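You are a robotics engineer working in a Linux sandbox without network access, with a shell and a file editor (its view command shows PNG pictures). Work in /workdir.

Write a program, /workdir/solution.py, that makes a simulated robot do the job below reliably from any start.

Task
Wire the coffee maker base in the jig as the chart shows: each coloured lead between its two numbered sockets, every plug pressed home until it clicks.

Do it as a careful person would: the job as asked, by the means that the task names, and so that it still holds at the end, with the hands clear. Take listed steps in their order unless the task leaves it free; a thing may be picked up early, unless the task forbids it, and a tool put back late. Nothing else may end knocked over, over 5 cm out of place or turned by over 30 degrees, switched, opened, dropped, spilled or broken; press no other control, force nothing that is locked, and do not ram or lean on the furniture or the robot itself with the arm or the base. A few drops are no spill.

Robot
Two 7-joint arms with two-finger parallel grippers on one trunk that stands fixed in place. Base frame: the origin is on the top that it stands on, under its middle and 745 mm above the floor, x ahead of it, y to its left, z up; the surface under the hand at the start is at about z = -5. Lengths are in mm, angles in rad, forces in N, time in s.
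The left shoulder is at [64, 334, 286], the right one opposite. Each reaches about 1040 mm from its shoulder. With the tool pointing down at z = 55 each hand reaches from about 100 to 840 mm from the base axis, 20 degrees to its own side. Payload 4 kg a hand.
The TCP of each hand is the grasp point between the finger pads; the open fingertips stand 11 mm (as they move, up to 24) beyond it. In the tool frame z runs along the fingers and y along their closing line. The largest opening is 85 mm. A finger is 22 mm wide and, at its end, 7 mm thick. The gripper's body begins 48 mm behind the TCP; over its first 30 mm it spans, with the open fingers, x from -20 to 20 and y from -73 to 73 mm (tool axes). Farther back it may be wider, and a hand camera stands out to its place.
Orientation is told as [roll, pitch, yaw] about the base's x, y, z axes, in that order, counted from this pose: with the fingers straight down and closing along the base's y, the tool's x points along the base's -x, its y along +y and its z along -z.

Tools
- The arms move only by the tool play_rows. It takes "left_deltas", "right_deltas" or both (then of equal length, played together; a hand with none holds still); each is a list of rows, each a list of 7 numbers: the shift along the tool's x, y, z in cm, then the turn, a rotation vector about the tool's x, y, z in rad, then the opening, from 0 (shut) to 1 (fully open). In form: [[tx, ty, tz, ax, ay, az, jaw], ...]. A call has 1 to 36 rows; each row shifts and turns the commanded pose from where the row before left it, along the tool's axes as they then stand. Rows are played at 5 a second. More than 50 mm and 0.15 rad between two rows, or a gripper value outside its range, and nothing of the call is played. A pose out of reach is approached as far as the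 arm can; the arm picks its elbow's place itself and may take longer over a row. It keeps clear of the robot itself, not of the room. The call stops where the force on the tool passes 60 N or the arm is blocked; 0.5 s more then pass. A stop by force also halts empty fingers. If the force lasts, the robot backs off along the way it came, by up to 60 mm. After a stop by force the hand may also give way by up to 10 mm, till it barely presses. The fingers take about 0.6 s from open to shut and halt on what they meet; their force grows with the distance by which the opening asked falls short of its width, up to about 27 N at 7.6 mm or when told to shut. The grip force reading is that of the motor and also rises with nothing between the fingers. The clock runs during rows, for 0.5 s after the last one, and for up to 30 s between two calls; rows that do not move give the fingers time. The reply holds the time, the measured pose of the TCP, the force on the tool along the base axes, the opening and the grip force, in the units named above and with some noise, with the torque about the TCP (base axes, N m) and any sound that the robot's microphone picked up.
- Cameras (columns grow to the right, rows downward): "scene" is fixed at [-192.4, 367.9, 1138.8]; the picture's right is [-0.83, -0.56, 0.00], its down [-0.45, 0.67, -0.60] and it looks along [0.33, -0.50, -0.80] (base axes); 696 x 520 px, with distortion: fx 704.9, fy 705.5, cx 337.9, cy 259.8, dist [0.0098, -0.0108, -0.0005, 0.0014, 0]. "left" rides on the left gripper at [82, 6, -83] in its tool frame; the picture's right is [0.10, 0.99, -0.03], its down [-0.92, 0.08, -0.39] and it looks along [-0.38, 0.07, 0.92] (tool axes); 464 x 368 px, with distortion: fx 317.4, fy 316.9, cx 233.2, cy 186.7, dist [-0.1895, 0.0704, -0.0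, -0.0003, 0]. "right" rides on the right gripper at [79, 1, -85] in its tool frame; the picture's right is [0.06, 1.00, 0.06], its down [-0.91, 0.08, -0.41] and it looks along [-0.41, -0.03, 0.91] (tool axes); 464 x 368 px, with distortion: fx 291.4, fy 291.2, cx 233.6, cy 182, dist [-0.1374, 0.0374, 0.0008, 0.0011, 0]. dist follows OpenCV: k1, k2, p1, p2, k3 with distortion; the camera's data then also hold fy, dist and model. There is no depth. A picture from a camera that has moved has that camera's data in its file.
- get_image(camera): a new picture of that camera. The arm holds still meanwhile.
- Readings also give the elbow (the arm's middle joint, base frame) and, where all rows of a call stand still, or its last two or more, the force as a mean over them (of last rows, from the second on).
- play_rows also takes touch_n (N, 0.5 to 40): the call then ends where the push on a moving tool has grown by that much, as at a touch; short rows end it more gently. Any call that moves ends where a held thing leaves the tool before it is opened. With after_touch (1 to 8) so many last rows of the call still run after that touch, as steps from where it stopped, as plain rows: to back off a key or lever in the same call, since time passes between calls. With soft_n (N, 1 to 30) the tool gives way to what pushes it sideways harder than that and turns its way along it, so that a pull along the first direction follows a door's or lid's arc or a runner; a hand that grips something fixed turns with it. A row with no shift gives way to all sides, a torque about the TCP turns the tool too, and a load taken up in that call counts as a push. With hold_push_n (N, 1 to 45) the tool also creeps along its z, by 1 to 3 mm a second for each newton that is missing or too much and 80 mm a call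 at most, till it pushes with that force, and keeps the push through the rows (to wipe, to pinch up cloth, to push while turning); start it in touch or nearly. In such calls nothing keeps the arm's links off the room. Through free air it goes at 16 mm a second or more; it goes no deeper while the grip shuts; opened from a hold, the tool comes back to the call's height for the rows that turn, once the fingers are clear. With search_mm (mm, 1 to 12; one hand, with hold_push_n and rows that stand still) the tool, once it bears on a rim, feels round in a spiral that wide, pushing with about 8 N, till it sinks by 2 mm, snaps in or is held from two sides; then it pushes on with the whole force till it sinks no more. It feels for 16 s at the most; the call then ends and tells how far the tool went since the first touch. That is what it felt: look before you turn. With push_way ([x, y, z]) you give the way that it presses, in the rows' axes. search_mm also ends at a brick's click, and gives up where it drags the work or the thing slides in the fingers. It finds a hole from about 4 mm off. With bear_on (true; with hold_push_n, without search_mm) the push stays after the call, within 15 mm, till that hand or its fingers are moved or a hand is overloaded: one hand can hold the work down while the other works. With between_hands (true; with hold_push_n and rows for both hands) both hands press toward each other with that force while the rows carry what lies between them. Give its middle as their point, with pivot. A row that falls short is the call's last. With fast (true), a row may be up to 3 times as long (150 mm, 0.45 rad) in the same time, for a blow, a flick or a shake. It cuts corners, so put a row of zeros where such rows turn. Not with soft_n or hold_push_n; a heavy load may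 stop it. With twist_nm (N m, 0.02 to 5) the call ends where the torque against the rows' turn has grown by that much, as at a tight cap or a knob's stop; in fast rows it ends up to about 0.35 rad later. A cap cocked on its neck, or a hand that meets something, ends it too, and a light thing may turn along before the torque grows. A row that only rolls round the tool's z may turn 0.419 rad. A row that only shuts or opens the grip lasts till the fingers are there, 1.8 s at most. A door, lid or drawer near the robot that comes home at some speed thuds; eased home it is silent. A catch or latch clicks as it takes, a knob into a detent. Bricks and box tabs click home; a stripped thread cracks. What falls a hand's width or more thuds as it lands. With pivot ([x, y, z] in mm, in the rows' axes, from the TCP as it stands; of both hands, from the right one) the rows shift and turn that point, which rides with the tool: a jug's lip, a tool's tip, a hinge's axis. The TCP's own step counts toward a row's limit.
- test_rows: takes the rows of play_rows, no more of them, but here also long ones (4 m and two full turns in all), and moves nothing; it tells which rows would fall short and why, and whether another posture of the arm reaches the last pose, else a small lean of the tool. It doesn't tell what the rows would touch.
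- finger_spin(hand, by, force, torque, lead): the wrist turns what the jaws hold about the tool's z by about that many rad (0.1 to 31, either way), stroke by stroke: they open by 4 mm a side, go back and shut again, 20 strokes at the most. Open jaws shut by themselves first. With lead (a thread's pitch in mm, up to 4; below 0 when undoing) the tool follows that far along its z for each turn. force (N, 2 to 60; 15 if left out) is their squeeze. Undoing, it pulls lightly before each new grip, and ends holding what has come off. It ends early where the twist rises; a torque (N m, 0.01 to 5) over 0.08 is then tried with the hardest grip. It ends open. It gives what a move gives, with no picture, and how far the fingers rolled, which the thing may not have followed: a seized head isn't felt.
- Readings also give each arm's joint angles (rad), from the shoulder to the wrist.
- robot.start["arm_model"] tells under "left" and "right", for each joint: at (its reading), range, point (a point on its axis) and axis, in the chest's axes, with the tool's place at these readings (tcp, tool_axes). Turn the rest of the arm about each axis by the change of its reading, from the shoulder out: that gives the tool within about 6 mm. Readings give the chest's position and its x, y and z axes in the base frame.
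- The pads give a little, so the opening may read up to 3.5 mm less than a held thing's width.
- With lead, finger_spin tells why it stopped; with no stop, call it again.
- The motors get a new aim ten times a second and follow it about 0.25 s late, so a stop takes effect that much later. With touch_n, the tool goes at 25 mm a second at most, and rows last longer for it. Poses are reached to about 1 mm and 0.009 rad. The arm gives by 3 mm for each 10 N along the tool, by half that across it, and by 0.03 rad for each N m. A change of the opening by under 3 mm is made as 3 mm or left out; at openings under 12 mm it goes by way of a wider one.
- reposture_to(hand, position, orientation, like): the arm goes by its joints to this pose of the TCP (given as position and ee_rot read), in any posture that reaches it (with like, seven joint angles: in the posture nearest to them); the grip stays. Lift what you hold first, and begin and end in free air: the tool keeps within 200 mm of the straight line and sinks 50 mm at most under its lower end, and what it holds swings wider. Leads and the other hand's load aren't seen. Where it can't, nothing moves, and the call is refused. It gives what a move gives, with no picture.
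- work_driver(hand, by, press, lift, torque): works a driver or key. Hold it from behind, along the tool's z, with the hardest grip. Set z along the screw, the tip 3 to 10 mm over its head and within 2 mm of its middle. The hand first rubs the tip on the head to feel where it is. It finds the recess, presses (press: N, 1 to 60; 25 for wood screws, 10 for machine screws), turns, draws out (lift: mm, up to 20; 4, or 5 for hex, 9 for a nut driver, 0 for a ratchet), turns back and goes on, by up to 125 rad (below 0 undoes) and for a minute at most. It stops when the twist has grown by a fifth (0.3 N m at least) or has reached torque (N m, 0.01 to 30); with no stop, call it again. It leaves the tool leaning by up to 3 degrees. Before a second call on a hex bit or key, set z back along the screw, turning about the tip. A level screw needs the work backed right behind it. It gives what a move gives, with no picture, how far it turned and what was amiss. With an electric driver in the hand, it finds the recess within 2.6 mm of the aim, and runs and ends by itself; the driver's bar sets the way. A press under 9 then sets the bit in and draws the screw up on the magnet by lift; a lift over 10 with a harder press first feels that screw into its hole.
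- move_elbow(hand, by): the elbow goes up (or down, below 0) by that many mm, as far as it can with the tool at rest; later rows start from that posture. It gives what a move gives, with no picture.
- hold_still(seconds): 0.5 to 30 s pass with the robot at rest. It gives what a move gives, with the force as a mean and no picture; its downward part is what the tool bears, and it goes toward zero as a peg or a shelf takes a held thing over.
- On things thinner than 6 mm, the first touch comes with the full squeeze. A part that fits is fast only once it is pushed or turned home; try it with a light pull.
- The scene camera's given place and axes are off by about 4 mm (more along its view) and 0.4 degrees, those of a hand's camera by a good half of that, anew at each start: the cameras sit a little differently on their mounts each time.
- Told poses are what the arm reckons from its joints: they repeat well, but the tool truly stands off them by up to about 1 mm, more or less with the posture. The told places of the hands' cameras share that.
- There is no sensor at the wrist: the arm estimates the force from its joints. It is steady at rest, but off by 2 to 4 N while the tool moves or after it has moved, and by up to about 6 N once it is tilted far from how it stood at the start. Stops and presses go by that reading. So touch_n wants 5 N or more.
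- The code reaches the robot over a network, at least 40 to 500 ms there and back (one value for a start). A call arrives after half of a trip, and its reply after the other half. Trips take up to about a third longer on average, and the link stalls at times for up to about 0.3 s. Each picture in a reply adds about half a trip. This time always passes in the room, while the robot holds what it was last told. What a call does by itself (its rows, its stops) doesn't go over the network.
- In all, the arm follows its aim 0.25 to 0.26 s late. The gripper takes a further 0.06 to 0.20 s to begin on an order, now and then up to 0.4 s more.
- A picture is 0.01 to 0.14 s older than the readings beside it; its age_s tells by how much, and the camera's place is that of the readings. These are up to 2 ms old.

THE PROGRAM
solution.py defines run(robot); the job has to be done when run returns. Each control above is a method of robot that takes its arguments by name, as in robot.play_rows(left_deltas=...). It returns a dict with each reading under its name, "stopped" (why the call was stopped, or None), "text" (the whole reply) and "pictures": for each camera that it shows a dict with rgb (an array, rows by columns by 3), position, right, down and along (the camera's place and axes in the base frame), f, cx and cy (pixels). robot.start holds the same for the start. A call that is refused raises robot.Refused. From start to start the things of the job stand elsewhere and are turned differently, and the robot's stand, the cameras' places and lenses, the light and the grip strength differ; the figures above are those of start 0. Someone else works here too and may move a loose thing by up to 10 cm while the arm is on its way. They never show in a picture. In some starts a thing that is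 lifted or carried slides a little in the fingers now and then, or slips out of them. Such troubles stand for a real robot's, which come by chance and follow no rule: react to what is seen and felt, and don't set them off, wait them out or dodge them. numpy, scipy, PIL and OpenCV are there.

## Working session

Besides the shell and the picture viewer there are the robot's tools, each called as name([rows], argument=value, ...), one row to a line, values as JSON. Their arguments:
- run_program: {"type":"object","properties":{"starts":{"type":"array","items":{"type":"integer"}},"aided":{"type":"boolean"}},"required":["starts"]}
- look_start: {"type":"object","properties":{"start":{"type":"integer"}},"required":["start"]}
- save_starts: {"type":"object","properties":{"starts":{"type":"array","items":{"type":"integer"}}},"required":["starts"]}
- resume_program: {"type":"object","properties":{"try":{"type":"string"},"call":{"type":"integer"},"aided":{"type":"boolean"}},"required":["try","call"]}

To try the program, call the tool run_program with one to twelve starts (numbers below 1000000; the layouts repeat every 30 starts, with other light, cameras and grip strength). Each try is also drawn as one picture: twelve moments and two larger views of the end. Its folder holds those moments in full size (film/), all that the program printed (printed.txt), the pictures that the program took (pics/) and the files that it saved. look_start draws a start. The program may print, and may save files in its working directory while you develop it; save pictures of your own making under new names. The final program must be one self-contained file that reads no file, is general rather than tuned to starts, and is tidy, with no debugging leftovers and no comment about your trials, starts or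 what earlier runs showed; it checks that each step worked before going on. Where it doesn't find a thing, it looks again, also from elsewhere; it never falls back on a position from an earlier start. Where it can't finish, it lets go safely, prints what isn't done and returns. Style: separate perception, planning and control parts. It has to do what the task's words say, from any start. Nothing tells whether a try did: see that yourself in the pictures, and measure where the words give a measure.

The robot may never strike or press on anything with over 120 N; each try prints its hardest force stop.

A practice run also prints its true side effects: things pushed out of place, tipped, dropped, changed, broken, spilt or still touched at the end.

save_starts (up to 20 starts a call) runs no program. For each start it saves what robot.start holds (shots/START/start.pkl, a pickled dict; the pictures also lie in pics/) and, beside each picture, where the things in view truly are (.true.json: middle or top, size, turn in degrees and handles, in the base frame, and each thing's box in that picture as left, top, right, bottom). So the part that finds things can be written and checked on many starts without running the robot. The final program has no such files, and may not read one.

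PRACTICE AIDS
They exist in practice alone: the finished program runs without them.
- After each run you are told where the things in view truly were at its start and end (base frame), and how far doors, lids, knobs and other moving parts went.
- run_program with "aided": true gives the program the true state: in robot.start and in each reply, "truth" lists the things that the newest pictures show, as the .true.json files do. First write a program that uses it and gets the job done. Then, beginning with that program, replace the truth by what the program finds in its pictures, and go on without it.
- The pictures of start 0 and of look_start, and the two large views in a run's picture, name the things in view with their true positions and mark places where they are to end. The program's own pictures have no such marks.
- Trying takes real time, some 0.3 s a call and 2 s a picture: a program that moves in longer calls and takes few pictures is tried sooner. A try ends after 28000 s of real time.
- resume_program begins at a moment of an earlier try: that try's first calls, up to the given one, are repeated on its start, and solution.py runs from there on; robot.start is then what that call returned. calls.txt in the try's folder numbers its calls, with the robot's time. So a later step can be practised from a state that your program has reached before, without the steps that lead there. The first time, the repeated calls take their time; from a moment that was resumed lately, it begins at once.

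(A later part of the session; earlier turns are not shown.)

run_program(starts=[30,35,36,7,8,39,10,12,17,19], aided=true)

```text
start 30: the program ran to its end; ended at 833 s after 377 calls; force stops 0; side effects: none; picture: runs/017_start30/film.png
truly, at the start (base frame, mm): brown lead middle [199.0, 24.0, 6.0]; brown plug middle [183.0, -43.0, 17.0], turned -149.0 degrees; brown plug middle [252.0, -59.0, 11.0], turned -57.0 degrees; blue lead middle [328.0, 53.0, 4.0]; blue plug middle [302.0, -28.0, 17.0], turned 178.0 degrees; blue plug middle [348.0, -30.0, 17.0], turned 178.0 degrees; red lead middle [206.0, -464.0, 4.0]; red plug middle [186.0, -382.0, 17.0], turned -2.0 degrees; red plug middle [233.0, -384.0, 17.0], turned -2.0 degrees; green lead middle [309.0, -468.0, 4.0]; green plug middle [288.0, -386.0, 17.0], turned -2.0 degrees; green plug middle [335.0, -388.0, 17.0], turned -2.0 degrees; wiring chart middle [532.0, -148.0, 133.0], turned -93.0 degrees; crate middle [606.0, -712.0, 32.0], turned -91.0 degrees; crate middle [277.0, -756.0, 32.0], turned -17.0 degrees; crate middle [362.0, 331.0, 32.0], turned -1.0 degrees
truly, at the end (base frame, mm): brown lead middle [176.0, -105.0, 19.0]; brown plug middle [210.0, -186.0, 48.0], turned -120.0 degrees; brown plug middle [221.0, -118.0, 48.0], turned -135.0 degrees; blue lead middle [334.0, -157.0, 42.0]; blue plug middle [272.0, -119.0, 48.0], turned 150.0 degrees; blue plug middle [301.0, -288.0, 48.0], turned 165.0 degrees; red lead middle [191.0, -330.0, 30.0]; red plug middle [210.0, -233.0, 48.0], turned -30.0 degrees; red plug middle [234.0, -294.0, 48.0], turned 15.0 degrees; green lead middle [316.0, -243.0, 45.0]; green plug middle [279.0, -215.0, 48.0],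 turned 30.0 degrees; green plug middle [320.0, -128.0, 48.0], turned 45.0 degrees; crate middle [362.0, 331.0, 32.0], turned -1.0 degrees; crate middle [277.0, -756.0, 32.0], turned -17.0 degrees; crate middle [665.0, 258.0, 55.0], turned -90.0 degrees
All leads are wired.

start 35: the program ran to its end; ended at 618 s after 323 calls; force stops 0; side effects: none; picture: runs/017_start35/film.png
truly, at the start (base frame, mm): brown lead middle [218.0, 92.0, 7.0]; brown plug middle [197.0, 11.0, 18.0], turned -179.0 degrees; brown plug middle [240.0, 12.0, 18.0], turned -179.0 degrees; blue lead middle [313.0, 93.0, 7.0]; blue plug middle [293.0, 12.0, 18.0], turned -179.0 degrees; blue plug middle [336.0, 13.0, 18.0], turned -179.0 degrees; red lead middle [222.0, -427.0, 7.0]; red plug middle [200.0, -347.0, 18.0], turned 0.0 degrees; red plug middle [244.0, -346.0, 18.0], turned 1.0 degrees; green lead middle [346.0, -401.0, 11.0]; green plug middle [296.0, -346.0, 18.0], turned 0.0 degrees; green plug middle [349.0, -307.0, 7.0], turned 116.0 degrees; wiring chart middle [506.0, -109.0, 137.0], turned -93.0 degrees; crate middle [321.0, -699.0, 31.0], turned 23.0 degrees; crate middle [643.0, -627.0, 31.0], turned -88.0 degrees
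truly, at the end (base frame, mm): brown lead middle [160.0, -74.0, 23.0]; brown plug middle [214.0, -151.0, 47.0], turned -121.0 degrees; brown plug middle [222.0, -86.0, 48.0], turned -150.0 degrees; blue lead middle [335.0, -117.0, 39.0]; blue plug middle [268.0, -86.0, 47.0], turned 165.0 degrees; blue plug middle [305.0, -243.0, 47.0], turned 150.0 degrees; red lead middle [173.0, -278.0, 31.0]; red plug middle [215.0, -194.0, 47.0], turned -45.0 degrees; red plug middle [238.0, -250.0, 47.0], turned -30.0 degrees; green lead middle [347.0, -170.0, 51.0]; green plug middle [311.0, -93.0, 48.0], turned 0.0 degrees; green plug middle [282.0, -171.0, 47.0], turned 106.0 degrees; crate middle [321.0, -699.0, 31.0], turned 23.0 degrees; crate middle [338.0, 374.0, 31.0], turned 2.0 degrees; crate middle [642.0, 311.0, 56.0], turned -91.0 degrees
All leads are wired.

start 36: the program ran to its end; ended at 996 s after 550 calls; force stops 0; side effects: none; picture: runs/017_start36/film.png
truly, at the start (base frame, mm): brown lead middle [193.0, 45.0, 4.0]; brown plug middle [178.0, -38.0, 16.0], turned -175.0 degrees; brown plug middle [223.0, -34.0, 16.0], turned -175.0 degrees; blue lead middle [293.0, 54.0, 4.0]; blue plug middle [278.0, -29.0, 16.0], turned -175.0 degrees; blue plug middle [324.0, -25.0, 16.0], turned -175.0 degrees; red lead middle [252.0, -452.0, 8.0]; red plug middle [208.0, -394.0, 16.0], turned 5.0 degrees; red plug middle [272.0, -360.0, 6.0], turned 34.0 degrees; green lead middle [339.0, -464.0, 4.0]; green plug middle [309.0, -386.0, 16.0], turned 5.0 degrees; green plug middle [354.0, -382.0, 16.0], turned 5.0 degrees; wiring chart middle [613.0, -182.0, 119.0], turned -83.0 degrees; crate middle [669.0, -629.0, 87.0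], turned -93.0 degrees; crate middle [343.0, -781.0, 32.0], turned -1.0 degrees
truly, at the end (base frame, mm): brown lead middle [142.0, -129.0, 24.0]; brown plug middle [209.0, -197.0, 46.0], turned -120.0 degrees; brown plug middle [210.0, -129.0, 47.0], turned -135.0 degrees; blue lead middle [326.0, -153.0, 41.0]; blue plug middle [260.0, -125.0, 46.0], turned 165.0 degrees; blue plug middle [310.0, -286.0, 46.0], turned 165.0 degrees; red lead middle [185.0, -325.0, 27.0]; red plug middle [214.0, -243.0, 46.0], turned -30.0 degrees; red plug middle [242.0, -299.0, 46.0], turned -15.0 degrees; green lead middle [318.0, -239.0, 44.0]; green plug middle [280.0, -217.0, 46.0], turned 45.0 degrees; green plug middle [308.0, -127.0, 46.0], turned 60.0 degrees; crate middle [600.0, 277.0, 59.0], turned -83.0 degrees; crate middle [303.0, 358.0, 32.0], turned 8.0 degrees; crate middle [343.0, -781.0, 32.0], turned -1.0 degrees
All leads are wired.

start 7: the program ran to its end; ended at 863 s after 471 calls; force stops 0; side effects: none; picture: runs/017_start7/film.png
truly, at the start (base frame, mm): brown lead middle [240.0, 73.0, 1.0]; brown plug middle [228.0, -9.0, 12.0], turned -173.0 degrees; brown plug middle [271.0, -4.0, 12.0], turned -173.0 degrees; blue lead middle [334.0, 84.0, 1.0]; blue plug middle [322.0, 1.0, 12.0], turned -173.0 degrees; blue plug middle [365.0, 6.0, 12.0], turned -173.0 degrees; red lead middle [300.0, -442.0, 1.0]; red plug middle [269.0, -365.0, 12.0], turned 7.0 degrees; red plug middle [312.0, -360.0, 12.0], turned 7.0 degrees; green lead middle [422.0, -383.0, -1.0]; green plug middle [363.0, -354.0, 12.0], turned 7.0 degrees; green plug middle [395.0, -313.0, 0.0], turned 147.0 degrees; wiring chart middle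 [530.0, -80.0, 119.0], turned -92.0 degrees; crate middle [450.0, -660.0, 30.0], turned 13.0 degrees; crate middle [727.0, -570.0, 30.0], turned -76.0 degrees
truly, at the end (base frame, mm): brown lead middle [196.0, -103.0, 19.0]; brown plug middle [263.0, -169.0, 41.0], turned -120.0 degrees; brown plug middle [263.0, -105.0, 41.0], turned -135.0 degrees; blue lead middle [372.0, -121.0, 33.0]; blue plug middle [308.0, -100.0, 41.0], turned 180.0 degrees; blue plug middle [360.0, -250.0, 41.0], turned 166.0 degrees; red lead middle [263.0, -307.0, 25.0]; red plug middle [269.0, -212.0, 41.0], turned -30.0 degrees; red plug middle [299.0, -264.0, 41.0], turned 30.0 degrees; green lead middle [392.0, -142.0, 33.0]; green plug middle [352.0, -102.0, 41.0], turned 15.0 degrees; green plug middle [330.0, -181.0, 41.0], turned 119.0 degrees; crate middle [341.0, 389.0, 30.0], turned 17.0 degrees; crate middle [648.0, 352.0, 52.0], turned -82.0 degrees; crate middle [450.0, -660.0, 30.0], turned 13.0 degrees
All leads are wired.

start 8: the program ran to its end; ended at 1244 s after 714 calls; force stops 0; side effects: none; picture: runs/017_start8/film.png
truly, at the start (base frame, mm): 
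truly, at the end (base frame, mm): brown lead middle [156.0, -169.0, 20.0]; brown plug middle [208.0, -247.0, 44.0], turned -120.0 degrees; brown plug middle [218.0, -183.0, 44.0], turned -150.0 degrees; blue lead middle [327.0, -215.0, 36.0]; blue plug middle [265.0, -184.0, 44.0], turned 165.0 degrees; blue plug middle [294.0, -341.0, 44.0], turned 165.0 degrees; red lead middle [188.0, -354.0, 54.0]; red plug middle [207.0, -289.0, 44.0], turned -60.0 degrees; red plug middle [230.0, -347.0, 44.0], turned -16.0 degrees; green lead middle [313.0, -299.0, 41.0]; green plug middle [274.0, -273.0, 44.0], turned 45.0 degrees; green plug middle [311.0, -191.0, 44.0], turned 60.0 degrees; crate middle [365.0, 308.0, 30.0], turned 1.0 degrees; crate middle [278.0, -762.0, 30.0], turned -4.0 degrees; crate middle [647.0, 216.0, 53.0], turned -100.0 degrees
All leads are wired.

start 39: the program ran to its end; ended at 939 s after 475 calls; force stops 0; side effects: none; picture: runs/017_start39/film.png
truly, at the start (base frame, mm): brown lead middle [238.0, 74.0, 1.0]; brown plug middle [211.0, -5.0, 13.0], turned 176.0 degrees; brown plug middle [253.0, -8.0, 13.0], turned 176.0 degrees; blue lead middle [331.0, 67.0, 1.0]; blue plug middle [305.0, -12.0, 13.0], turned 176.0 degrees; blue plug middle [348.0, -15.0, 13.0], turned 176.0 degrees; red lead middle [191.0, -405.0, 3.0]; red plug middle [211.0, -306.0, 11.0], turned 57.0 degrees; red plug middle [229.0, -365.0, 13.0], turned 2.0 degrees; green lead middle [296.0, -451.0, 1.0]; green plug middle [280.0, -369.0, 13.0], turned -4.0 degrees; green plug middle [322.0, -372.0, 13.0], turned -4.0 degrees; wiring chart middle [618.0, -220.0, 126.0], turned -84.0 degrees; crate middle [612.0, -658.0, 25.0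], turned -98.0 degrees; crate middle [306.0, -773.0, 25.0], turned -2.0 degrees
truly, at the end (base frame, mm): brown lead middle [163.0, -92.0, 18.0]; brown plug middle [215.0, -169.0, 41.0], turned -120.0 degrees; brown plug middle [227.0, -106.0, 41.0], turned -150.0 degrees; blue lead middle [335.0, -143.0, 33.0]; blue plug middle [273.0, -109.0, 41.0], turned 165.0 degrees; blue plug middle [296.0, -265.0, 41.0], turned 150.0 degrees; red lead middle [181.0, -303.0, 30.0]; red plug middle [212.0, -211.0, 41.0], turned -59.0 degrees; red plug middle [232.0, -268.0, 41.0], turned -15.0 degrees; green lead middle [317.0, -228.0, 39.0]; green plug middle [278.0, -197.0, 41.0], turned 30.0 degrees; green plug middle [317.0, -118.0, 41.0], turned 45.0 degrees; crate middle [384.0, 333.0, 25.0], turned 0.0 degrees; crate middle [306.0, -773.0, 25.0], turned -2.0 degrees; crate middle [687.0, 311.0, 53.0], turned -92.0 degrees
All leads are wired.

start 10: the program ran to its end; ended at 1709 s after 829 calls; force stops 0; side effects: none; picture: runs/017_start10/film.png
truly, at the start (base frame, mm): brown lead middle [273.0, 118.0, 6.0]; brown plug middle [256.0, 36.0, 18.0], turned -178.0 degrees; brown plug middle [298.0, 38.0, 18.0], turned -178.0 degrees; blue lead middle [366.0, 121.0, 6.0]; blue plug middle [349.0, 40.0, 18.0], turned -178.0 degrees; blue plug middle [391.0, 42.0, 18.0], turned -178.0 degrees; red lead middle [318.0, -368.0, 19.0]; red plug middle [270.0, -321.0, 18.0], turned 2.0 degrees; red plug middle [324.0, -284.0, 7.0], turned 136.0 degrees; green lead middle [387.0, -397.0, 6.0]; green plug middle [363.0, -317.0, 18.0], turned 2.0 degrees; green plug middle [405.0, -316.0, 18.0], turned 2.0 degrees; wiring chart middle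 [589.0, -207.0, 121.0], turned -85.0 degrees; crate middle [393.0, -637.0, 35.0], turned 1.0 degrees
truly, at the end (base frame, mm): brown lead middle [222.0, -50.0, 23.0]; brown plug middle [278.0, -126.0, 46.0], turned -121.0 degrees; brown plug middle [283.0, -63.0, 46.0], turned -150.0 degrees; blue lead middle [397.0, -89.0, 36.0]; blue plug middle [328.0, -61.0, 46.0], turned 165.0 degrees; blue plug middle [368.0, -212.0, 46.0], turned 150.0 degrees; red lead middle [307.0, -311.0, 31.0]; red plug middle [271.0, -351.0, 9.0], turned -49.0 degrees; red plug middle [308.0, -220.0, 48.0], turned 56.0 degrees; green lead middle [386.0, -172.0, 43.0]; green plug middle [342.0, -147.0, 46.0], turned 30.0 degrees; green plug middle [373.0, -65.0, 46.0], turned 60.0 degrees; crate middle [410.0, 391.0, 35.0], turned 6.0 degrees; crate middle [393.0, -637.0, 35.0], turned 1.0 degrees; crate middle [689.0, 349.0, 56.0], turned -93.0 degrees
Leads not wired: red (a red plug is no longer where it was).

start 12: the program ran to its end; ended at 1591 s after 798 calls; force stops 1, the hardest at 60 N; side effects: none; picture: runs/017_start12/film.png
truly, at the start (base frame, mm): brown lead middle [193.0, 109.0, 3.0]; brown plug middle [164.0, 47.0, 13.0], turned -177.0 degrees; brown plug middle [215.0, 17.0, 2.0], turned -79.0 degrees; blue lead middle [283.0, 134.0, 0.0]; blue plug middle [265.0, 52.0, 13.0], turned -177.0 degrees; blue plug middle [311.0, 54.0, 13.0], turned -177.0 degrees; red lead middle [208.0, -390.0, 0.0]; red plug middle [182.0, -311.0, 13.0], turned 3.0 degrees; red plug middle [227.0, -308.0, 13.0], turned 3.0 degrees; green lead middle [309.0, -385.0, 0.0]; green plug middle [282.0, -306.0, 13.0], turned 3.0 degrees; green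 plug middle [328.0, -303.0, 13.0], turned 3.0 degrees; wiring chart middle [543.0, -198.0, 122.0], turned -87.0 degrees; crate middle [625.0, -599.0, 27.0], turned -90.0 degrees; crate middle [282.0, -686.0, 27.0], turned 14.0 degrees
truly, at the end (base frame, mm): brown lead middle [228.0, 97.0, 12.0]; brown plug middle [167.0, 47.0, 13.0], turned 150.0 degrees; brown plug middle [211.0, 40.0, 20.0], turned -115.0 degrees; blue lead middle [312.0, -78.0, 38.0]; blue plug middle [243.0, -43.0, 43.0], turned 165.0 degrees; blue plug middle [287.0, -206.0, 43.0], turned 165.0 degrees; red lead middle [177.0, -257.0, 26.0]; red plug middle [192.0, -160.0, 43.0], turned -30.0 degrees; red plug middle [221.0, -217.0, 43.0], turned 15.0 degrees; green lead middle [298.0, -162.0, 41.0]; green plug middle [259.0, -136.0, 43.0], turned 30.0 degrees; green plug middle [291.0, -47.0, 43.0], turned 45.0 degrees; crate middle [282.0, -686.0, 27.0], turned 14.0 degrees; crate middle [612.0, 380.0, 53.0], turned -86.0 degrees; crate middle [328.0, 441.0, 27.0], turned 6.0 degrees
Leads not wired: brown (the fingers missed a brown plug).

start 17: the program ran to its end; ended at 2042 s after 1408 calls; force stops 1, the hardest at 60 N; side effects: none; picture: runs/017_start17/film.png
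truly, at the start (base frame, mm): brown lead middle [234.0, 113.0, 4.0]; brown plug middle [222.0, 30.0, 15.0], turned -173.0 degrees; brown plug middle [266.0, 35.0, 15.0], turned -173.0 degrees; blue lead middle [343.0, 94.0, 25.0]; blue plug middle [319.0, 42.0, 15.0], turned -173.0 degrees; blue plug middle [365.0, 11.0, 4.0], turned -41.0 degrees; red lead middle [295.0, -403.0, 4.0]; red plug middle [264.0, -325.0, 15.0], turned 7.0 degrees; red plug middle [308.0, -320.0, 15.0], turned 7.0 degrees; green lead middle [393.0, -392.0, 4.0]; green plug middle [361.0, -314.0, 15.0], turned 7.0 degrees; green plug middle [405.0, -309.0, 15.0], turned 7.0 degrees; crate middle [439.0, -626.0, 28.0], turned 5.0 degrees; wiring chart middle [661.0, -142.0, 137.0], turned -71.0 degrees; crate middle [756.0, -561.0, 28.0], turned -81.0 degrees
truly, at the end (base frame, mm): brown lead middle [190.0, -62.0, 24.0]; brown plug middle [257.0, -129.0, 45.0], turned -120.0 degrees; brown plug middle [257.0, -63.0, 45.0], turned -135.0 degrees; blue lead middle [420.0, -381.0, 3.0]; blue plug middle [367.0, -432.0, 2.0], turned 180.0 degrees; blue plug middle [356.0, -401.0, 2.0], turned 79.0 degrees; red lead middle [223.0, -255.0, 27.0]; red plug middle [262.0, -173.0, 45.0], turned -45.0 degrees; red plug middle [292.0, -227.0, 45.0], turned -30.0 degrees; green lead middle [366.0, -166.0, 42.0]; green plug middle [327.0, -145.0, 45.0], turned 60.0 degrees; green plug middle [352.0, -57.0, 45.0], turned 60.0 degrees; crate middle [305.0, 415.0, 28.0], turned 3.0 degrees; crate middle [652.0, 368.0, 53.0], turned -84.0 degrees; crate middle [439.0, -626.0, 28.0], turned 5.0 degrees
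Leads not wired: blue (no hand can take a blue plug).

start 19: the program ran to its end; ended at 866 s after 484 calls; force stops 0; side effects: none; picture: runs/017_start19/film.png
truly, at the start (base frame, mm): brown lead middle [284.0, 89.0, 3.0]; brown plug middle [255.0, 10.0, 15.0], turned 175.0 degrees; brown plug middle [301.0, 6.0, 15.0], turned 176.0 degrees; blue lead middle [385.0, 81.0, 3.0]; blue plug middle [356.0, 2.0, 15.0], turned 175.0 degrees; blue plug middle [402.0, -2.0, 15.0], turned 176.0 degrees; red lead middle [272.0, -363.0, 11.0]; red plug middle [227.0, -347.0, 15.0], turned -5.0 degrees; red plug middle [273.0, -318.0, 3.0], turned -93.0 degrees; green lead middle [345.0, -438.0, 3.0]; green plug middle [328.0, -355.0, 15.0], turned -5.0 degrees; green plug middle [374.0, -359.0, 15.0], turned -4.0 degrees; crate middle [636.0, -691.0, 29.0], turned -94.0 degrees; wiring chart middle [596.0, -263.0, 116.0], turned -105.0 degrees; crate middle [310.0, -710.0, 29.0], turned 10.0 degrees
truly, at the end (base frame, mm): brown lead middle [209.0, -73.0, 20.0]; brown plug middle [258.0, -153.0, 46.0], turned -120.0 degrees; brown plug middle [273.0, -85.0, 46.0], turned -150.0 degrees; blue lead middle [386.0, -130.0, 39.0]; blue plug middle [323.0, -89.0, 46.0], turned 150.0 degrees; blue plug middle [345.0, -258.0, 46.0], turned 151.0 degrees; red lead middle [268.0, -279.0, 39.0]; red plug middle [257.0, -199.0, 46.0], turned -30.0 degrees; red plug middle [274.0, -258.0, 46.0], turned -60.0 degrees; green lead middle [361.0, -214.0, 44.0]; green plug middle [325.0, -184.0, 46.0], turned 14.0 degrees; green plug middle [369.0, -99.0, 47.0], turned 44.0 degrees; crate middle [310.0, -710.0, 29.0], turned 10.0 degrees; crate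 middle [443.0, 392.0, 29.0], turned -4.0 degrees; crate middle [732.0, 319.0, 52.0], turned -101.0 degrees
All leads are wired.
```

```bash
cd /workdir && wc -l src/*.py && for s in 10 12 17; do echo "== $s"; grep "MOVE\|SETB\|laid\|EXC" runs/017_start$s/notes.log | cut -c1-220; done
```

```text
    17 src/00_head.py
   121 src/10_geometry.py
   170 src/20_models.py
    91 src/30_view.py
    53 src/31_colours.py
    38 src/32_sockets.py
    84 src/33_jig.py
    71 src/34_chart.py
   200 src/35_plugs.py
    77 src/36_held.py
   169 src/50_motion.py
    71 src/52_cords.py
   181 src/54_grasps.py
   118 src/56_laying.py
    39 src/58_pins.py
   169 src/70_arm.py
   112 src/72_cell.py
   125 src/74_scout.py
   208 src/76_fitter.py
   101 src/80_job.py
  2215 total
== 10
#63 MOVE brown 3.1 l x-68>3 h150 x t0/0 turn58
#89 MOVE brown 1.8 l x-25>1 h120 x t0/0 turn-40
#120 MOVE blue 3.2 l x25>2 h75 x t0/0 turn-17
#146 MOVE blue 2.0 l x68>6 h60 x t0/0 turn-89
#179 MOVE green 3.6 r x26>8 h-60 x t0/0 turn28
#211 MOVE green 2.2 r x72>7 h-30 x t19/0 turn122
#244 MOVE red 21.4 r x-17>0 h-175 y t0/0 turn-135 s36 to[125.4 -134.4]
#257 laid err[7.5 7.9 -6.5] yaw-11 tilt92/102
#277 MOVE red 20.4 l x104>0 h103 x t14/14 turn255 s13 to[126.7 -158.8]
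#291 laid 
#308 MOVE red 34.2 r x108>0 h-106 y t0/0 turn-180 s21 to[133.3 -228.9]
#312 SETBACK a red plug seems to have been moved
#325 MOVE red 37.1 r x108>0 h-120 y t0/0 turn-195 s21 to[132.1 -230.9]
#338 laid 
#356 MOVE red 29.0 r x129>0 h-138 y t0/0 turn-45 s21 to[131.0 -232.2]
#368 laid 
#383 MOVE red 28.9 r x126>0 h-126 y t0/0 turn0 s21 to[132.4 -230.8]
#395 laid 
#410 MOVE red 28.9 r x125>0 h-136 y t0/0 turn-15 s21 to[131.2 -232.1]
#422 laid 
#452 MOVE red 17.0 l x131>5 h-30 y t30/60 turn61
#474 SETBACK the left hand didn't arrive (out of reach)
#483 SETBACK a red plug is no longer where it was
#505 MOVE red 17.0 l x-83>0 h-145 x t14/14 turn-75 s3 to[-56.8 -182.4]
#517 laid err[-1.8 -2.9 -1.2] yaw-10 tilt89/96
#536 SETBACK a red plug is no longer where it was
#557 MOVE red 16.7 l x-62>0 h88 x t0/0 turn-90 s12 to[-56.9 -181.4]
#569 laid err[0.9 -2.4 -0.7] yaw0 tilt117/119
#580 SETBACK a red plug is no longer where it was
#601 MOVE red 21.8 r x-21>0 h-97 y t29/29 turn60 s60 to[37.5 -174.6]
#612 laid err[34.4 33.3 13.4] yaw147 tilt88/90
#636 SETBACK a red plug is no longer where it was
#660 MOVE red 19.7 r x-0>0 h50 x t0/0 turn135 s3 to[8.0 -179.9]
#673 laid err[0.07 0.10 -0.59] yaw-1 tilt102/104
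#688 MOVE red 10.3 r x14>0 h-150 y t31/60 turn-39
#729 MOVE red 21.3 l x-58>0 h-61 x t14/14 turn105 s20 to[-50.8 -177.2]
#741 laid err[3.9 4.4 -0.2] yaw-172 tilt93/70
#756 MOVE red 22.8 l x-50>0 h-27 x t20/20 turn15 s20 to[-79.7 -258.2]
#768 laid err[0.1 2.7 0.9] yaw-29 tilt92/90
#779 SETBACK a red plug is no longer where it was
#802 MOVE red 20.4 l x-92>0 h-31 x t20/20 turn0 s12 to[-105.3 -257.8]
#814 laid err[1.0 0.9 -1.8] yaw-38 tilt91/76
== 12
#60 MOVE red 3.9 l x-27>5 h-75 x t0/0 turn12
#91 MOVE red 3.9 l x-73>4 h-120 x t0/0 turn-75
#118 MOVE blue 3.4 l x27>2 h75 x t0/0 turn-18
#145 MOVE blue 2.1 l x74>6 h75 x t0/0 turn-56
#175 MOVE green 4.6 l x27>8 h-60 x t1/0 turn27
#209 MOVE green 2.4 r x74>7 h-45 x t0/0 turn134
#241 MOVE brown 14.3 r x-18>0 h86 x t0/0 turn-15 s21 to[-25.3 174.3]
#253 laid err[-4.9 0.7 -1.0] yaw-35 tilt89/97
#268 MOVE brown 14.9 r x-8>0 h80 x t0/0 turn-15 s13 to[-25.1 175.3]
#280 laid err[-1.5 2.2 -0.5] yaw-18 tilt89/93
#295 MOVE brown 14.3 r x-5>0 h83 x t0/0 turn-15 s21 to[-25.3 174.7]
#304 SETBACK the fingers missed a brown plug
#319 MOVE brown 14.5 l x-5>0 h84 x t0/0 turn-15 s21 to[-25.3 174.6]
#328 SETBACK the fingers missed a brown plug
#341 MOVE brown 16.5 l x-5>0 h83 x t0/0 turn-15 s12 to[-25.2 174.8]
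#350 SETBACK the fingers missed a brown plug
#365 MOVE brown 16.5 r x-6>0 h66 x t0/0 turn-30 s29 to[-9.1 177.6]
#374 SETBACK the fingers missed a brown plug
#387 MOVE brown 17.7 r x-5>0 h96 x t0/0 turn0 s13 to[-25.4 172.5]
#399 laid err[-0.47 0.98 -0.66] yaw-19 tilt90/95
#427 MOVE brown 17.0 l x-17>0 h92 x t0/0 turn0 s29 to[-25.4 173.3]
#436 SETBACK the fingers missed a brown plug
#451 MOVE brown 17.1 r x-16>0 h92 x t0/0 turn0 s21 to[-25.4 173.1]
#463 laid err[0.06 -0.65 0.95] yaw1 tilt90/90
#478 MOVE brown 17.4 r x-17>0 h90 x t0/0 turn0 s21 to[-25.4 173.6]
#490 laid err[-0.28 -0.35 0.99] yaw-8 tilt88/89
#505 MOVE brown 17.6 r x-15>0 h91 x t0/0 turn0 s21 to[-25.4 173.3]
#517 laid err[-1.5 0.2 0.6] yaw-4 tilt91/91
#532 MOVE brown 17.4 r x-16>0 h91 x t0/0 turn0 s20 to[-25.4 173.3]
#544 laid err[-0.67 -0.30 0.10] yaw-1 tilt91/90
#559 MOVE brown 17.5 r x-17>0 h91 x t0/0 turn0 s21 to[-25.4 173.6]
#568 SETBACK the fingers missed a brown plug
#583 MOVE brown 19.4 l x-15>0 h91 x t0/0 turn0 s20 to[-25.4 173.3]
#592 SETBACK the fingers missed a brown plug
#620 MOVE brown 19.8 r x-14>0 h92 x t0/0 turn0 s29 to[-25.4 173.0]
#629 SETBACK the fingers missed a brown plug
#644 MOVE brown 21.5 l x-13>0 h93 x t0/0 turn0 s29 to[-25.4 172.9]
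#653 SETBACK the fingers missed a brown plug
#668 MOVE brown 22.2 r x-13>0 h94 x t0/0 turn0 s21 to[-25.4 172.8]
#680 laid err[-1.10 -0.25 0.25] yaw-6 tilt89/90
#695 MOVE brown 21.8 r x-16>0 h91 x t0/0 turn0 s21 to[-25.4 173.2]
#707 laid err[-0.5 -1.4 0.7] yaw1 tilt91/90
#722 MOVE brown 16.5 r x-17>0 h72 x t14/14 turn-15 s12 to[-24.8 176.4]
#731 SETBACK the fingers missed a brown plug
#744 MOVE brown 19.0 r x-18>0 h90 x t0/0 turn0 s12 to[-25.4 173.4]
#756 laid err[1.3 -0.2 2.5] yaw24 tilt91/81
#771 MOVE brown 16.9 r x-25>0 h69 x t14/14 turn-15 s12 to[-24.6 177.1]
#783 laid err[0.20 -0.62 1.07] yaw12 tilt90/85
== 17
#57 MOVE brown 3.0 l x-72>3 h150 x t0/0 turn53
#84 MOVE brown 1.7 l x-27>1 h135 x t0/0 turn-29
#116 MOVE red 4.0 l x-71>4 h-135 x t0/0 turn-52
#158 MOVE red 2.2 l x-27>5 h-120 x t0/0 turn30
#202 MOVE green 4.0 r x27>8 h-30 x t0/0 turn53
#229 MOVE green 2.2 r x72>7 h-30 x t0/0 turn144
#262 MOVE blue 15.7 r x75>0 h50 x t0/0 turn-90 s20 to[67.7 180.3]
#271 SETBACK the fingers missed a blue plug
#286 MOVE blue 15.9 l x74>0 h47 x t0/0 turn-90 s20 to[67.9 180.5]
#295 SETBACK the fingers missed a blue plug
#310 MOVE blue 18.5 r x73>0 h60 x t0/0 turn-75 s20 to[66.5 179.0]
#319 SETBACK the fingers missed a blue plug
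#334 MOVE blue 18.3 l x73>0 h46 x t14/14 turn-90 s21 to[68.1 180.6]
#346 laid err[0.5 0.9 -5.8] yaw-88 tilt92/166
#366 MOVE blue 11.6 r x64>0 h-45 x t38/60 turn76
#396 SETBACK a blue plug is no longer where it was
#549 SETBACK no hand can take a blue plug
#608 SETBACK no hand can take a blue plug
#684 SETBACK no hand can take a blue plug
#760 SETBACK no hand can take a blue plug
#804 SETBACK no hand can take a blue plug
#860 SETBACK no hand can take a blue plug
#930 SETBACK no hand can take a blue plug
#1000 SETBACK no hand can take a blue plug
#1065 SETBACK no hand can take a blue plug
#1137 SETBACK no hand can take a blue plug
#1203 SETBACK no hand can take a blue plug
#1251 SETBACK no hand can take a blue plug
#1305 SETBACK no hand can take a blue plug
#1341 SETBACK no hand can take a blue plug
#1395 SETBACK no hand can take a blue plug
```

```bash
cd /workdir && cat src/00_head.py src/10_geometry.py src/20_models.py src/80_job.py
```

```text
"""Wires the coffee maker base in its jig as the chart shows.

Lengths are in mm, angles in rad and forces in N; places are in the base frame
unless a name says otherwise.
"""

import functools
import itertools
import re
from dataclasses import dataclass

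import cv2
import numpy as np
from scipy import ndimage
from scipy.optimize import least_squares, linear_sum_assignment
from scipy.spatial.transform import Rotation

# =============================================================================
# Geometry
# =============================================================================

UP = np.array([0.0, 0.0, 1.0])
TOOL_DOWN = np.diag([-1.0, 1.0, -1.0])
CORNERS = np.array(list(itertools.product((-1.0, 1.0), repeat=3)))


def norm(v):
    return np.linalg.norm(v, axis=-1)


def unit(v):
    v = np.asarray(v, float)
    return v / np.maximum(norm(v), 1e-9)[..., None]


def wrap(angle):
    return (angle + np.pi) % (2 * np.pi) - np.pi


def rot(vector):
    """The rotation matrices of any array of rotation vectors."""
    cross, angle = np.cross(np.eye(3), unit(vector)[..., None, :]), norm(vector)[..., None, None]
    return np.eye(3) + np.sin(angle) * cross + (1 - np.cos(angle)) * cross @ cross


def rot_z(angle):
    return rot(np.multiply.outer(angle, UP))


def rot_vector(matrix):
    return Rotation.from_matrix(matrix).as_rotvec()


def swing(a, b):
    """The smallest rotation that takes the unit vector a to b."""
    axis = np.cross(a, b)
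    angle = np.arctan2(norm(axis), np.sum(np.multiply(a, b), -1))
    return rot(unit(axis) * np.asarray(angle)[..., None])


def heading(v):
    return np.arctan2(v[..., 1], v[..., 0])


def level(angle):
    """The level unit vector with this heading."""
    return np.stack([np.cos(angle), np.sin(angle), np.zeros_like(angle)], -1)


def placed(points, p, R):
    """Points given in a frame, for many places p and axes R of that frame."""
    return points @ np.swapaxes(R, -1, -2) + p[..., None, :]


class Pose:
    """A rigid frame: origin p, and its axes as the columns of R."""

    def __init__(self, p=(0.0, 0.0, 0.0), R=None):
        self.p = np.array(p, float)
        self.R = np.eye(3) if R is None else np.array(R, float)

    def __matmul__(self, other):
        return Pose(self.p + self.R @ other.p, self.R @ other.R)

    def inverse(self):
        return Pose(-self.R.T @ self.p, self.R.T)

    def outward(self, points):
        return np.asarray(points, float) @ self.R.T + self.p

    def inward(self, points):
        return (np.asarray(points, float) - self.p) @ self.R

    def shifted(self, by):
        return Pose(self.p + by, self.R)

    def nudged(self, twist):
        """Shifted by twist[:3] and turned by twist[3:], both in its own axes."""
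        return self @ Pose(twist[:3], rot(twist[3:6]))

    def angle_to(self, other):
        return float(norm(rot_vector(self.R.T @ other.R)))


class Box:
    """A solid box, given by two opposite corners in a frame."""

    def __init__(self, frame, low, high):
        low, high = np.asarray(low, float), np.asarray(high, float)
        self.pose = Pose(frame.outward((low + high) / 2), frame.R)
        self.half = np.abs(high - low) / 2

    def distance(self, points):
        """Signed distance of points from the surface."""
        q = np.abs(self.pose.inward(points)) - self.half
        return norm(np.maximum(q, 0)) + np.minimum(q.max(-1), 0)

    def hides(self, eye, points, grown=0.0):
        """Whether the box lies between the eye and each point."""
        start = self.pose.inward(eye)
        way = self.pose.inward(points) - start
        way = np.where(np.abs(way) < 1e-9, 1e-9, way)
        a, b = (-self.half - grown - start) / way, (self.half + grown - start) / way
        enter, leave = np.minimum(a, b).max(-1), np.maximum(a, b).min(-1)
        return (enter < leave) & (enter < 1) & (leave > 0)


class Rod:
    """A solid capsule between two points."""

    def __init__(self, a, b, radius):
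        self.a, self.way, self.radius = np.asarray(a, float), np.subtract(b, a), radius

    def distance(self, points):
        along = np.clip((points - self.a) @ self.way / max(self.way @ self.way, 1e-9), 0, 1)
        return norm(points - self.a - along[..., None] * self.way) - self.radius


# =============================================================================
# Models: the shapes of the parts at their nominal size, and of the robot
# =============================================================================

# The jig's frame lies on the bench under its middle, with x from its front to its back.
SOCKET_TOP = 46.0
SOCKET_RADIUS = 3.6
CATCH, FUNNEL, FUNNEL_SLOPE = 0.8, 2.9, 0.65  # how far off a pin still goes into a hole, or into its bevelled mouth
SOCKETS = {1: (-45, 80), 2: (0, 80), 3: (-52, 15), 4: (-52, -25),
           5: (-30, -82), 6: (35, -82), 7: (45, 80), 8: (10, -5)}
JIG_PARTS = [  # paint, low corner, high corner
    ("steel", (-100, -130, -20), (100, 130, 10)),
    ("black", (-80, -110, 0), (80, 110, 14)),
    *[("black", (s * 76, -110, 0), (s * 80, 110, 40)) for s in (-1, 1)],
    *[("black", (-80, s * 106, 0), (80, s * 110, 40)) for s in (-1, 1)],
    ("steel", (-26, -50, 0), (50, 26, 27)),
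    ("white", (-64, 68, 0), (64, 104, 46)),
    ("white", (-56, -100, 0), (-18, -69, 46)),
    ("white", (23, -100, 0), (61, -69, 46)),
    ("red", (-75, -50, 14), (-40, 40, 46)),
    ("brass", (-1, -30, 16), (22, 6, 46)),
    *[("blue", (s * 74, t * 48, 10), (s * 98, t * 72, 48)) for s in (-1, 1) for t in (-1, 1)],
]
PAINTS = {"bench": (105, 125, 135), "steel": (130, 132, 135), "black": (35, 35, 35), "white": (206, 203, 191),
          "red": (140, 45, 50), "brass": (150, 125, 70), "blue": (55, 100, 170)}
RACK_OFFSET = 175.0
RACK_HALF = np.array([95.0, 15.0, 16.0])
RACK_HOLES = (-72.0, -27.0, 27.0, 72.0)
LEAD_AREA = np.array([300.0, 400.0, 100.0])  # how far from the jig's middle the leads are looked for

# A plug's frame lies where the pin leaves the body, with z away from the pin and y along the sleeve.
BODY_HALF = np.array([7.0, 7.0, 10.0])
BODY_MIDDLE = np.array([0.0, 0.0, 10.0])
BODY_CORE, BODY_ROUNDING = np.array([4.1, 4.1, 7.65]), 2.9  # its outline is that of this box, grown by this much
PIN_LENGTH = 10.0
SLEEVE_END = np.array([0.0, 15.0, 8.0])
SLEEVE_RADIUS = 3.1
CORD_RADIUS, CORD_LENGTH = 1.6, 280.0
LEAD_COLOURS = {"brown": (110, 58, 35), "red": (185, 32, 32), "blue": (35, 80, 185), "green": (40, 145, 55)}
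LEAD_KEYS = {  # the mix of channels that brings the colour out, its least value, the hues, the least saturation
    "brown": ((1, -1, 0), 15, (2, 33), 0.2), "red": ((1, -1, 0), 28, (-25, 8.5), 0.36),
    "blue": ((-0.3, -0.7, 1), 30, (205, 240), 0.36), "green": ((-0.5, 1, -0.5), 20, (105, 150), 0.28)}
LOOK_ALIKES = {"brown": ("red", "brass"), "red": ("red",), "blue": ("blue",), "green": ()}

# The chart's frame lies in its face, at the middle of its lower edge, with x up the slope and y to the left.
CHART_WIDTH, CHART_LENGTH, CHART_SLOPE = 420.0, 300.0, np.radians(62.0)
PLAN_ORIGIN, PLAN_SCALE, PLAN_DOT = np.array([137.0, 63.0]), 1.235, 14.5
CHART_BANNERS = [(x, -145.0) for x in (227.0, 172.5, 118.0, 63.5)]

FINGER_HALF_WIDTH = 11.0
HAND_BALLS = np.array(  # x, y, z, radius in the tool frame: knuckles, palm, wrist, cameras
    [(0, s * y, z, r) for s in (-1, 1) for y, z, r in ((26, -30, 17), (37, -45, 20), (50, -66, 21), (18, -66, 24))]
    + [(0, 0, z, 42) for z in (-105, -135, -165, -200, -235)] + [(0, 0, -275, 48), (0, 0, -310, 55)]
    + [(80, 0, -97, 28), (55, 0, -114, 16), (-46, 0, -92, 22), (-46, 0, -112, 22)]
    + [(56, y, -160, 24) for y in (-28, 0, 28)], float)
COLUMN_RADIUS = 52.0
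MAST = [Rod((0, 0, 0), (0, 0, 90), 62), Rod((0, 0, 125), (60, 0, 125), 40), Rod((20, 0, 130), (-60, 0, 700), 28)]


def fingertip_reach(opening):
    """How far the fingertips stand beyond the TCP."""
    return np.sqrt(57.15 ** 2 - (opening / 2 - 5.0) ** 2) - 33.0


def finger_boxes(tool, opening):
    tip, pad = fingertip_reach(opening), opening / 2
    parts = [(11, 0, 7, -6, 0), (11, 0, 13.5, -38, -5), (14, 0, 17, -44, -36), (18, 0, 30, -60, -42),
             (20, -3, 45, -80, -55)]
    return [Box(tool, (-x, side * (pad + y0), tip + z0), (x, side * (pad + y1), tip + z1))
            for side in (-1, 1) for x, y0, y1, z0, z1 in parts]


def finger_points(shut, wide):
    """Points on the space that the fingers sweep between two openings, in the tool frame."""
    tip, inner, outer = fingertip_reach(shut), shut / 2, wide / 2
    points = [(x, y, 0) for x in np.linspace(-11, 11, 7) for y in (inner, (inner + outer + 7) / 2, outer + 7)]
    points += [(x, y, -back) for x in (-11, 11) for y in (inner, outer + 7) for back in (3, 6, 10, 15, 21, 28, 36)]
    points += [(x, outer + 13.5, -back) for x in (-9, -3, 3, 9) for back in (5, 10, 16, 24, 34)]
    points = np.array(points) + (0, 0, tip)
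    return np.r_[points, points * (1, -1, 1)]


class Jig:
    """The coffee maker base in its jig, with the two lead racks beside it."""

    def __init__(self, state):
        self.state = np.array(state, float)
        self.pose, self.scale = Pose(state[:3], rot_z(state[3])), float(state[4])
        self.bench = float(state[2])

    def socket(self, number):
        return self.pose.outward(self.scale * np.array([*SOCKETS[number], SOCKET_TOP]))

    def rack_holes(self):
        return self.pose.outward([(x * self.scale, side * RACK_OFFSET, RACK_HALF[2] * self.scale)
                                  for side in (-1, 1) for x in RACK_HOLES])

    def holes(self):
        return np.r_[self.rack_holes(), [self.socket(number) for number in SOCKETS]]

    def parts(self):
        """Pairs of paint and box."""
        parts = [(paint, Box(self.pose, np.multiply(low, self.scale), np.multiply(high, self.scale)))
                 for paint, low, high in JIG_PARTS]
        half = RACK_HALF * self.scale
        return parts + [("white", Box(self.pose @ Pose((0, side * RACK_OFFSET, 0)), -half, half)) for side in (-1, 1)]

    def hides(self, eye, points, grown=0.0):
        return np.any([box.hides(eye, points, grown) for _, box in self.parts], 0)

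    def distance(self, points):
        """Distance from the jig, the racks and the bench."""
        return np.min([box.distance(points) for _, box in self.parts] + [points[..., 2] - self.bench], 0)


@dataclass
class Chart:
    pose: Pose
    scale: float
    wiring: dict  # colour: its two socket numbers, in the order of the chart's list

    def box(self):
        half, length = CHART_WIDTH * self.scale / 2 + 10, CHART_LENGTH * self.scale + 10
        return Box(self.pose, (-80, -half, -120), (length, half, 6))


@dataclass(eq=False)
class Plug:
    colour: str
    pose: Pose
    scale: float
    socket: int = 0  # the socket that it is home in
    winding: float = 0.0  # grows as it turns; its mate's, less this, is how far the untwisted cord turns on its way
    racked: int = 0  # how often it has been stood up in a rack

    def at(self, points):
        return self.pose.outward(np.multiply(points, self.scale))

    @property
    def middle(self):
        return self.at(BODY_MIDDLE)

    @property
    def width(self):
        return 2 * BODY_HALF[0] * self.scale

    @property
    def heading(self):
        """Where its sleeve points, once it is stood up by the shortest way."""
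        return heading(swing(self.pose.R[:, 2], UP) @ self.pose.R[:, 1])

    @property
    def tilt(self):
        return np.arccos(np.clip(self.pose.R[2, 2], -1, 1))

    def move_to(self, pose):
        before, self.pose = self.heading, pose
        self.winding += wrap(self.heading - before)

    def stands_in(self, holes):
        return self.tilt < 0.2 and norm(holes - self.pose.p).min() < 5

    def body(self):
        return Box(self.pose, (BODY_MIDDLE - BODY_HALF) * self.scale, (BODY_MIDDLE + BODY_HALF) * self.scale)

    def sleeve(self):
        return Rod(self.at(SLEEVE_END * (1, 0.5, 1)), self.at(SLEEVE_END * (1, 1.3, 1)), SLEEVE_RADIUS * self.scale)


ROUNDS, MOVES_PER_ROUND = 3, 7  # how often the leads are gone through, and how many moves one lead gets each time


class Job:
    """Wires one lead after the other, and starts a step afresh if it fails."""

    def __init__(self, robot):
        self.cell = Cell(robot)
        self.scout, self.fitter = Scout(self.cell), Fitter(self.cell)
        self.failed = []  # the grasps of the moves that went wrong
        self.begun = set()  # the colours of the leads that have been handled
        self.trouble = "a plug came out again"

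    def wired(self, colour):
        return sum(plug.socket > 0 for plug in self.cell.lead(colour)) == 2

    def order(self):
        """The leads as the chart lists them, but those last with a fallen plug: they need the most room."""
        return sorted(self.cell.chart.wiring, key=lambda colour: any(plug.tilt > 1 for plug in self.cell.lead(colour)))

    def ranked(self, moves):
        """The moves by their cost, with those put back that begin as a failed one did."""
        for move in moves:
            move.cost += sum(3 * np.exp(-norm(move.grasp.p - grasp.p) / 15 - move.grasp.angle_to(grasp))
                             for grasp in self.failed)
        return sorted(moves, key=lambda move: move.cost)

    def advance(self, colour):
        """Makes the next move with a lead; a plug that lies loose comes first."""
        cell, scout, fitter = self.cell, self.scout, self.fitter
        scout.search([colour])
        free = [plug for plug in cell.lead(colour) if not plug.socket]
        free = [plug for plug in free if not plug.stands_in(cell.jig.holes())] or free
        moves = self.ranked([move for plug in free for move in hole_moves(cell, plug)])
        plug, arm = (moves[0].plug, moves[0].arm) if moves else (free[0], scout.handiest(free[0].middle)[0])
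        views = scout.measure(plug, arm)
        cords, moves = cord_points(views, cell.jig, cell.plugs), []
        if not plug.stands_in(cell.jig.holes()):
            cord = trace_cord(views, cell.jig, plug, CORD_LENGTH / 2)
            if colour not in self.begun:
                plug.winding = first_winding(cell.jig, plug, cell.mate(plug), cord)
            moves = cord_moves(cell, plug, cord, cords)
        for move in self.ranked(moves + hole_moves(cell, plug, cords))[:60]:
            cell.engage(move.arm)
            way = fitter.way_for(move)
            note('MOVE' if way else 'no way', colour, show(move, cell.jig))  #D
            if way is not None:
                self.begun.add(colour)
                self.failed.append(move.grasp)
                fitter.perform(move, way)
                self.failed.pop()
                return
        raise Setback(f"no hand can take a {colour} plug")

    def attempt(self, step, *arguments):
        """Runs one step, and returns whether it worked."""
        try:
            step(*arguments)
        except Setback as setback:
            note('SETBACK', setback)  #D
            self.trouble = str(setback)
            return False
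        return True

    def prepare(self):
        cell, scout = self.cell, self.scout
        if cell.survey is None:
            scout.find_jig()
        if cell.chart is None:
            scout.read_chart()
        for arm in cell.arms:
            scout.calibrate(arm)
        self.attempt(scout.search, list(cell.chart.wiring))

    def wire(self, colour):
        for _ in range(MOVES_PER_ROUND):
            if not self.wired(colour):
                self.attempt(self.advance, colour)

    def withdraw(self, afresh=False):
        for arm in sorted(self.cell.arms, key=lambda arm: arm in self.cell.parked):
            if not self.attempt(self.cell.park, arm, afresh):
                self.attempt(self.cell.park, arm, True)

    def run(self):
        undone = ["all"]
        if any(self.attempt(self.prepare) for _ in range(ROUNDS)):
            for _ in range(ROUNDS):
                for colour in self.order():
                    self.wire(colour)
                self.attempt(self.scout.inspect)
                undone = [colour for colour in self.cell.chart.wiring if not self.wired(colour)]
                if not undone:
                    break
                self.withdraw(afresh=True)
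        self.withdraw()
        print(f"Leads not wired: {', '.join(undone)} ({self.trouble})." if undone else "All leads are wired.")


def run(robot):
    Job(robot).run()
```

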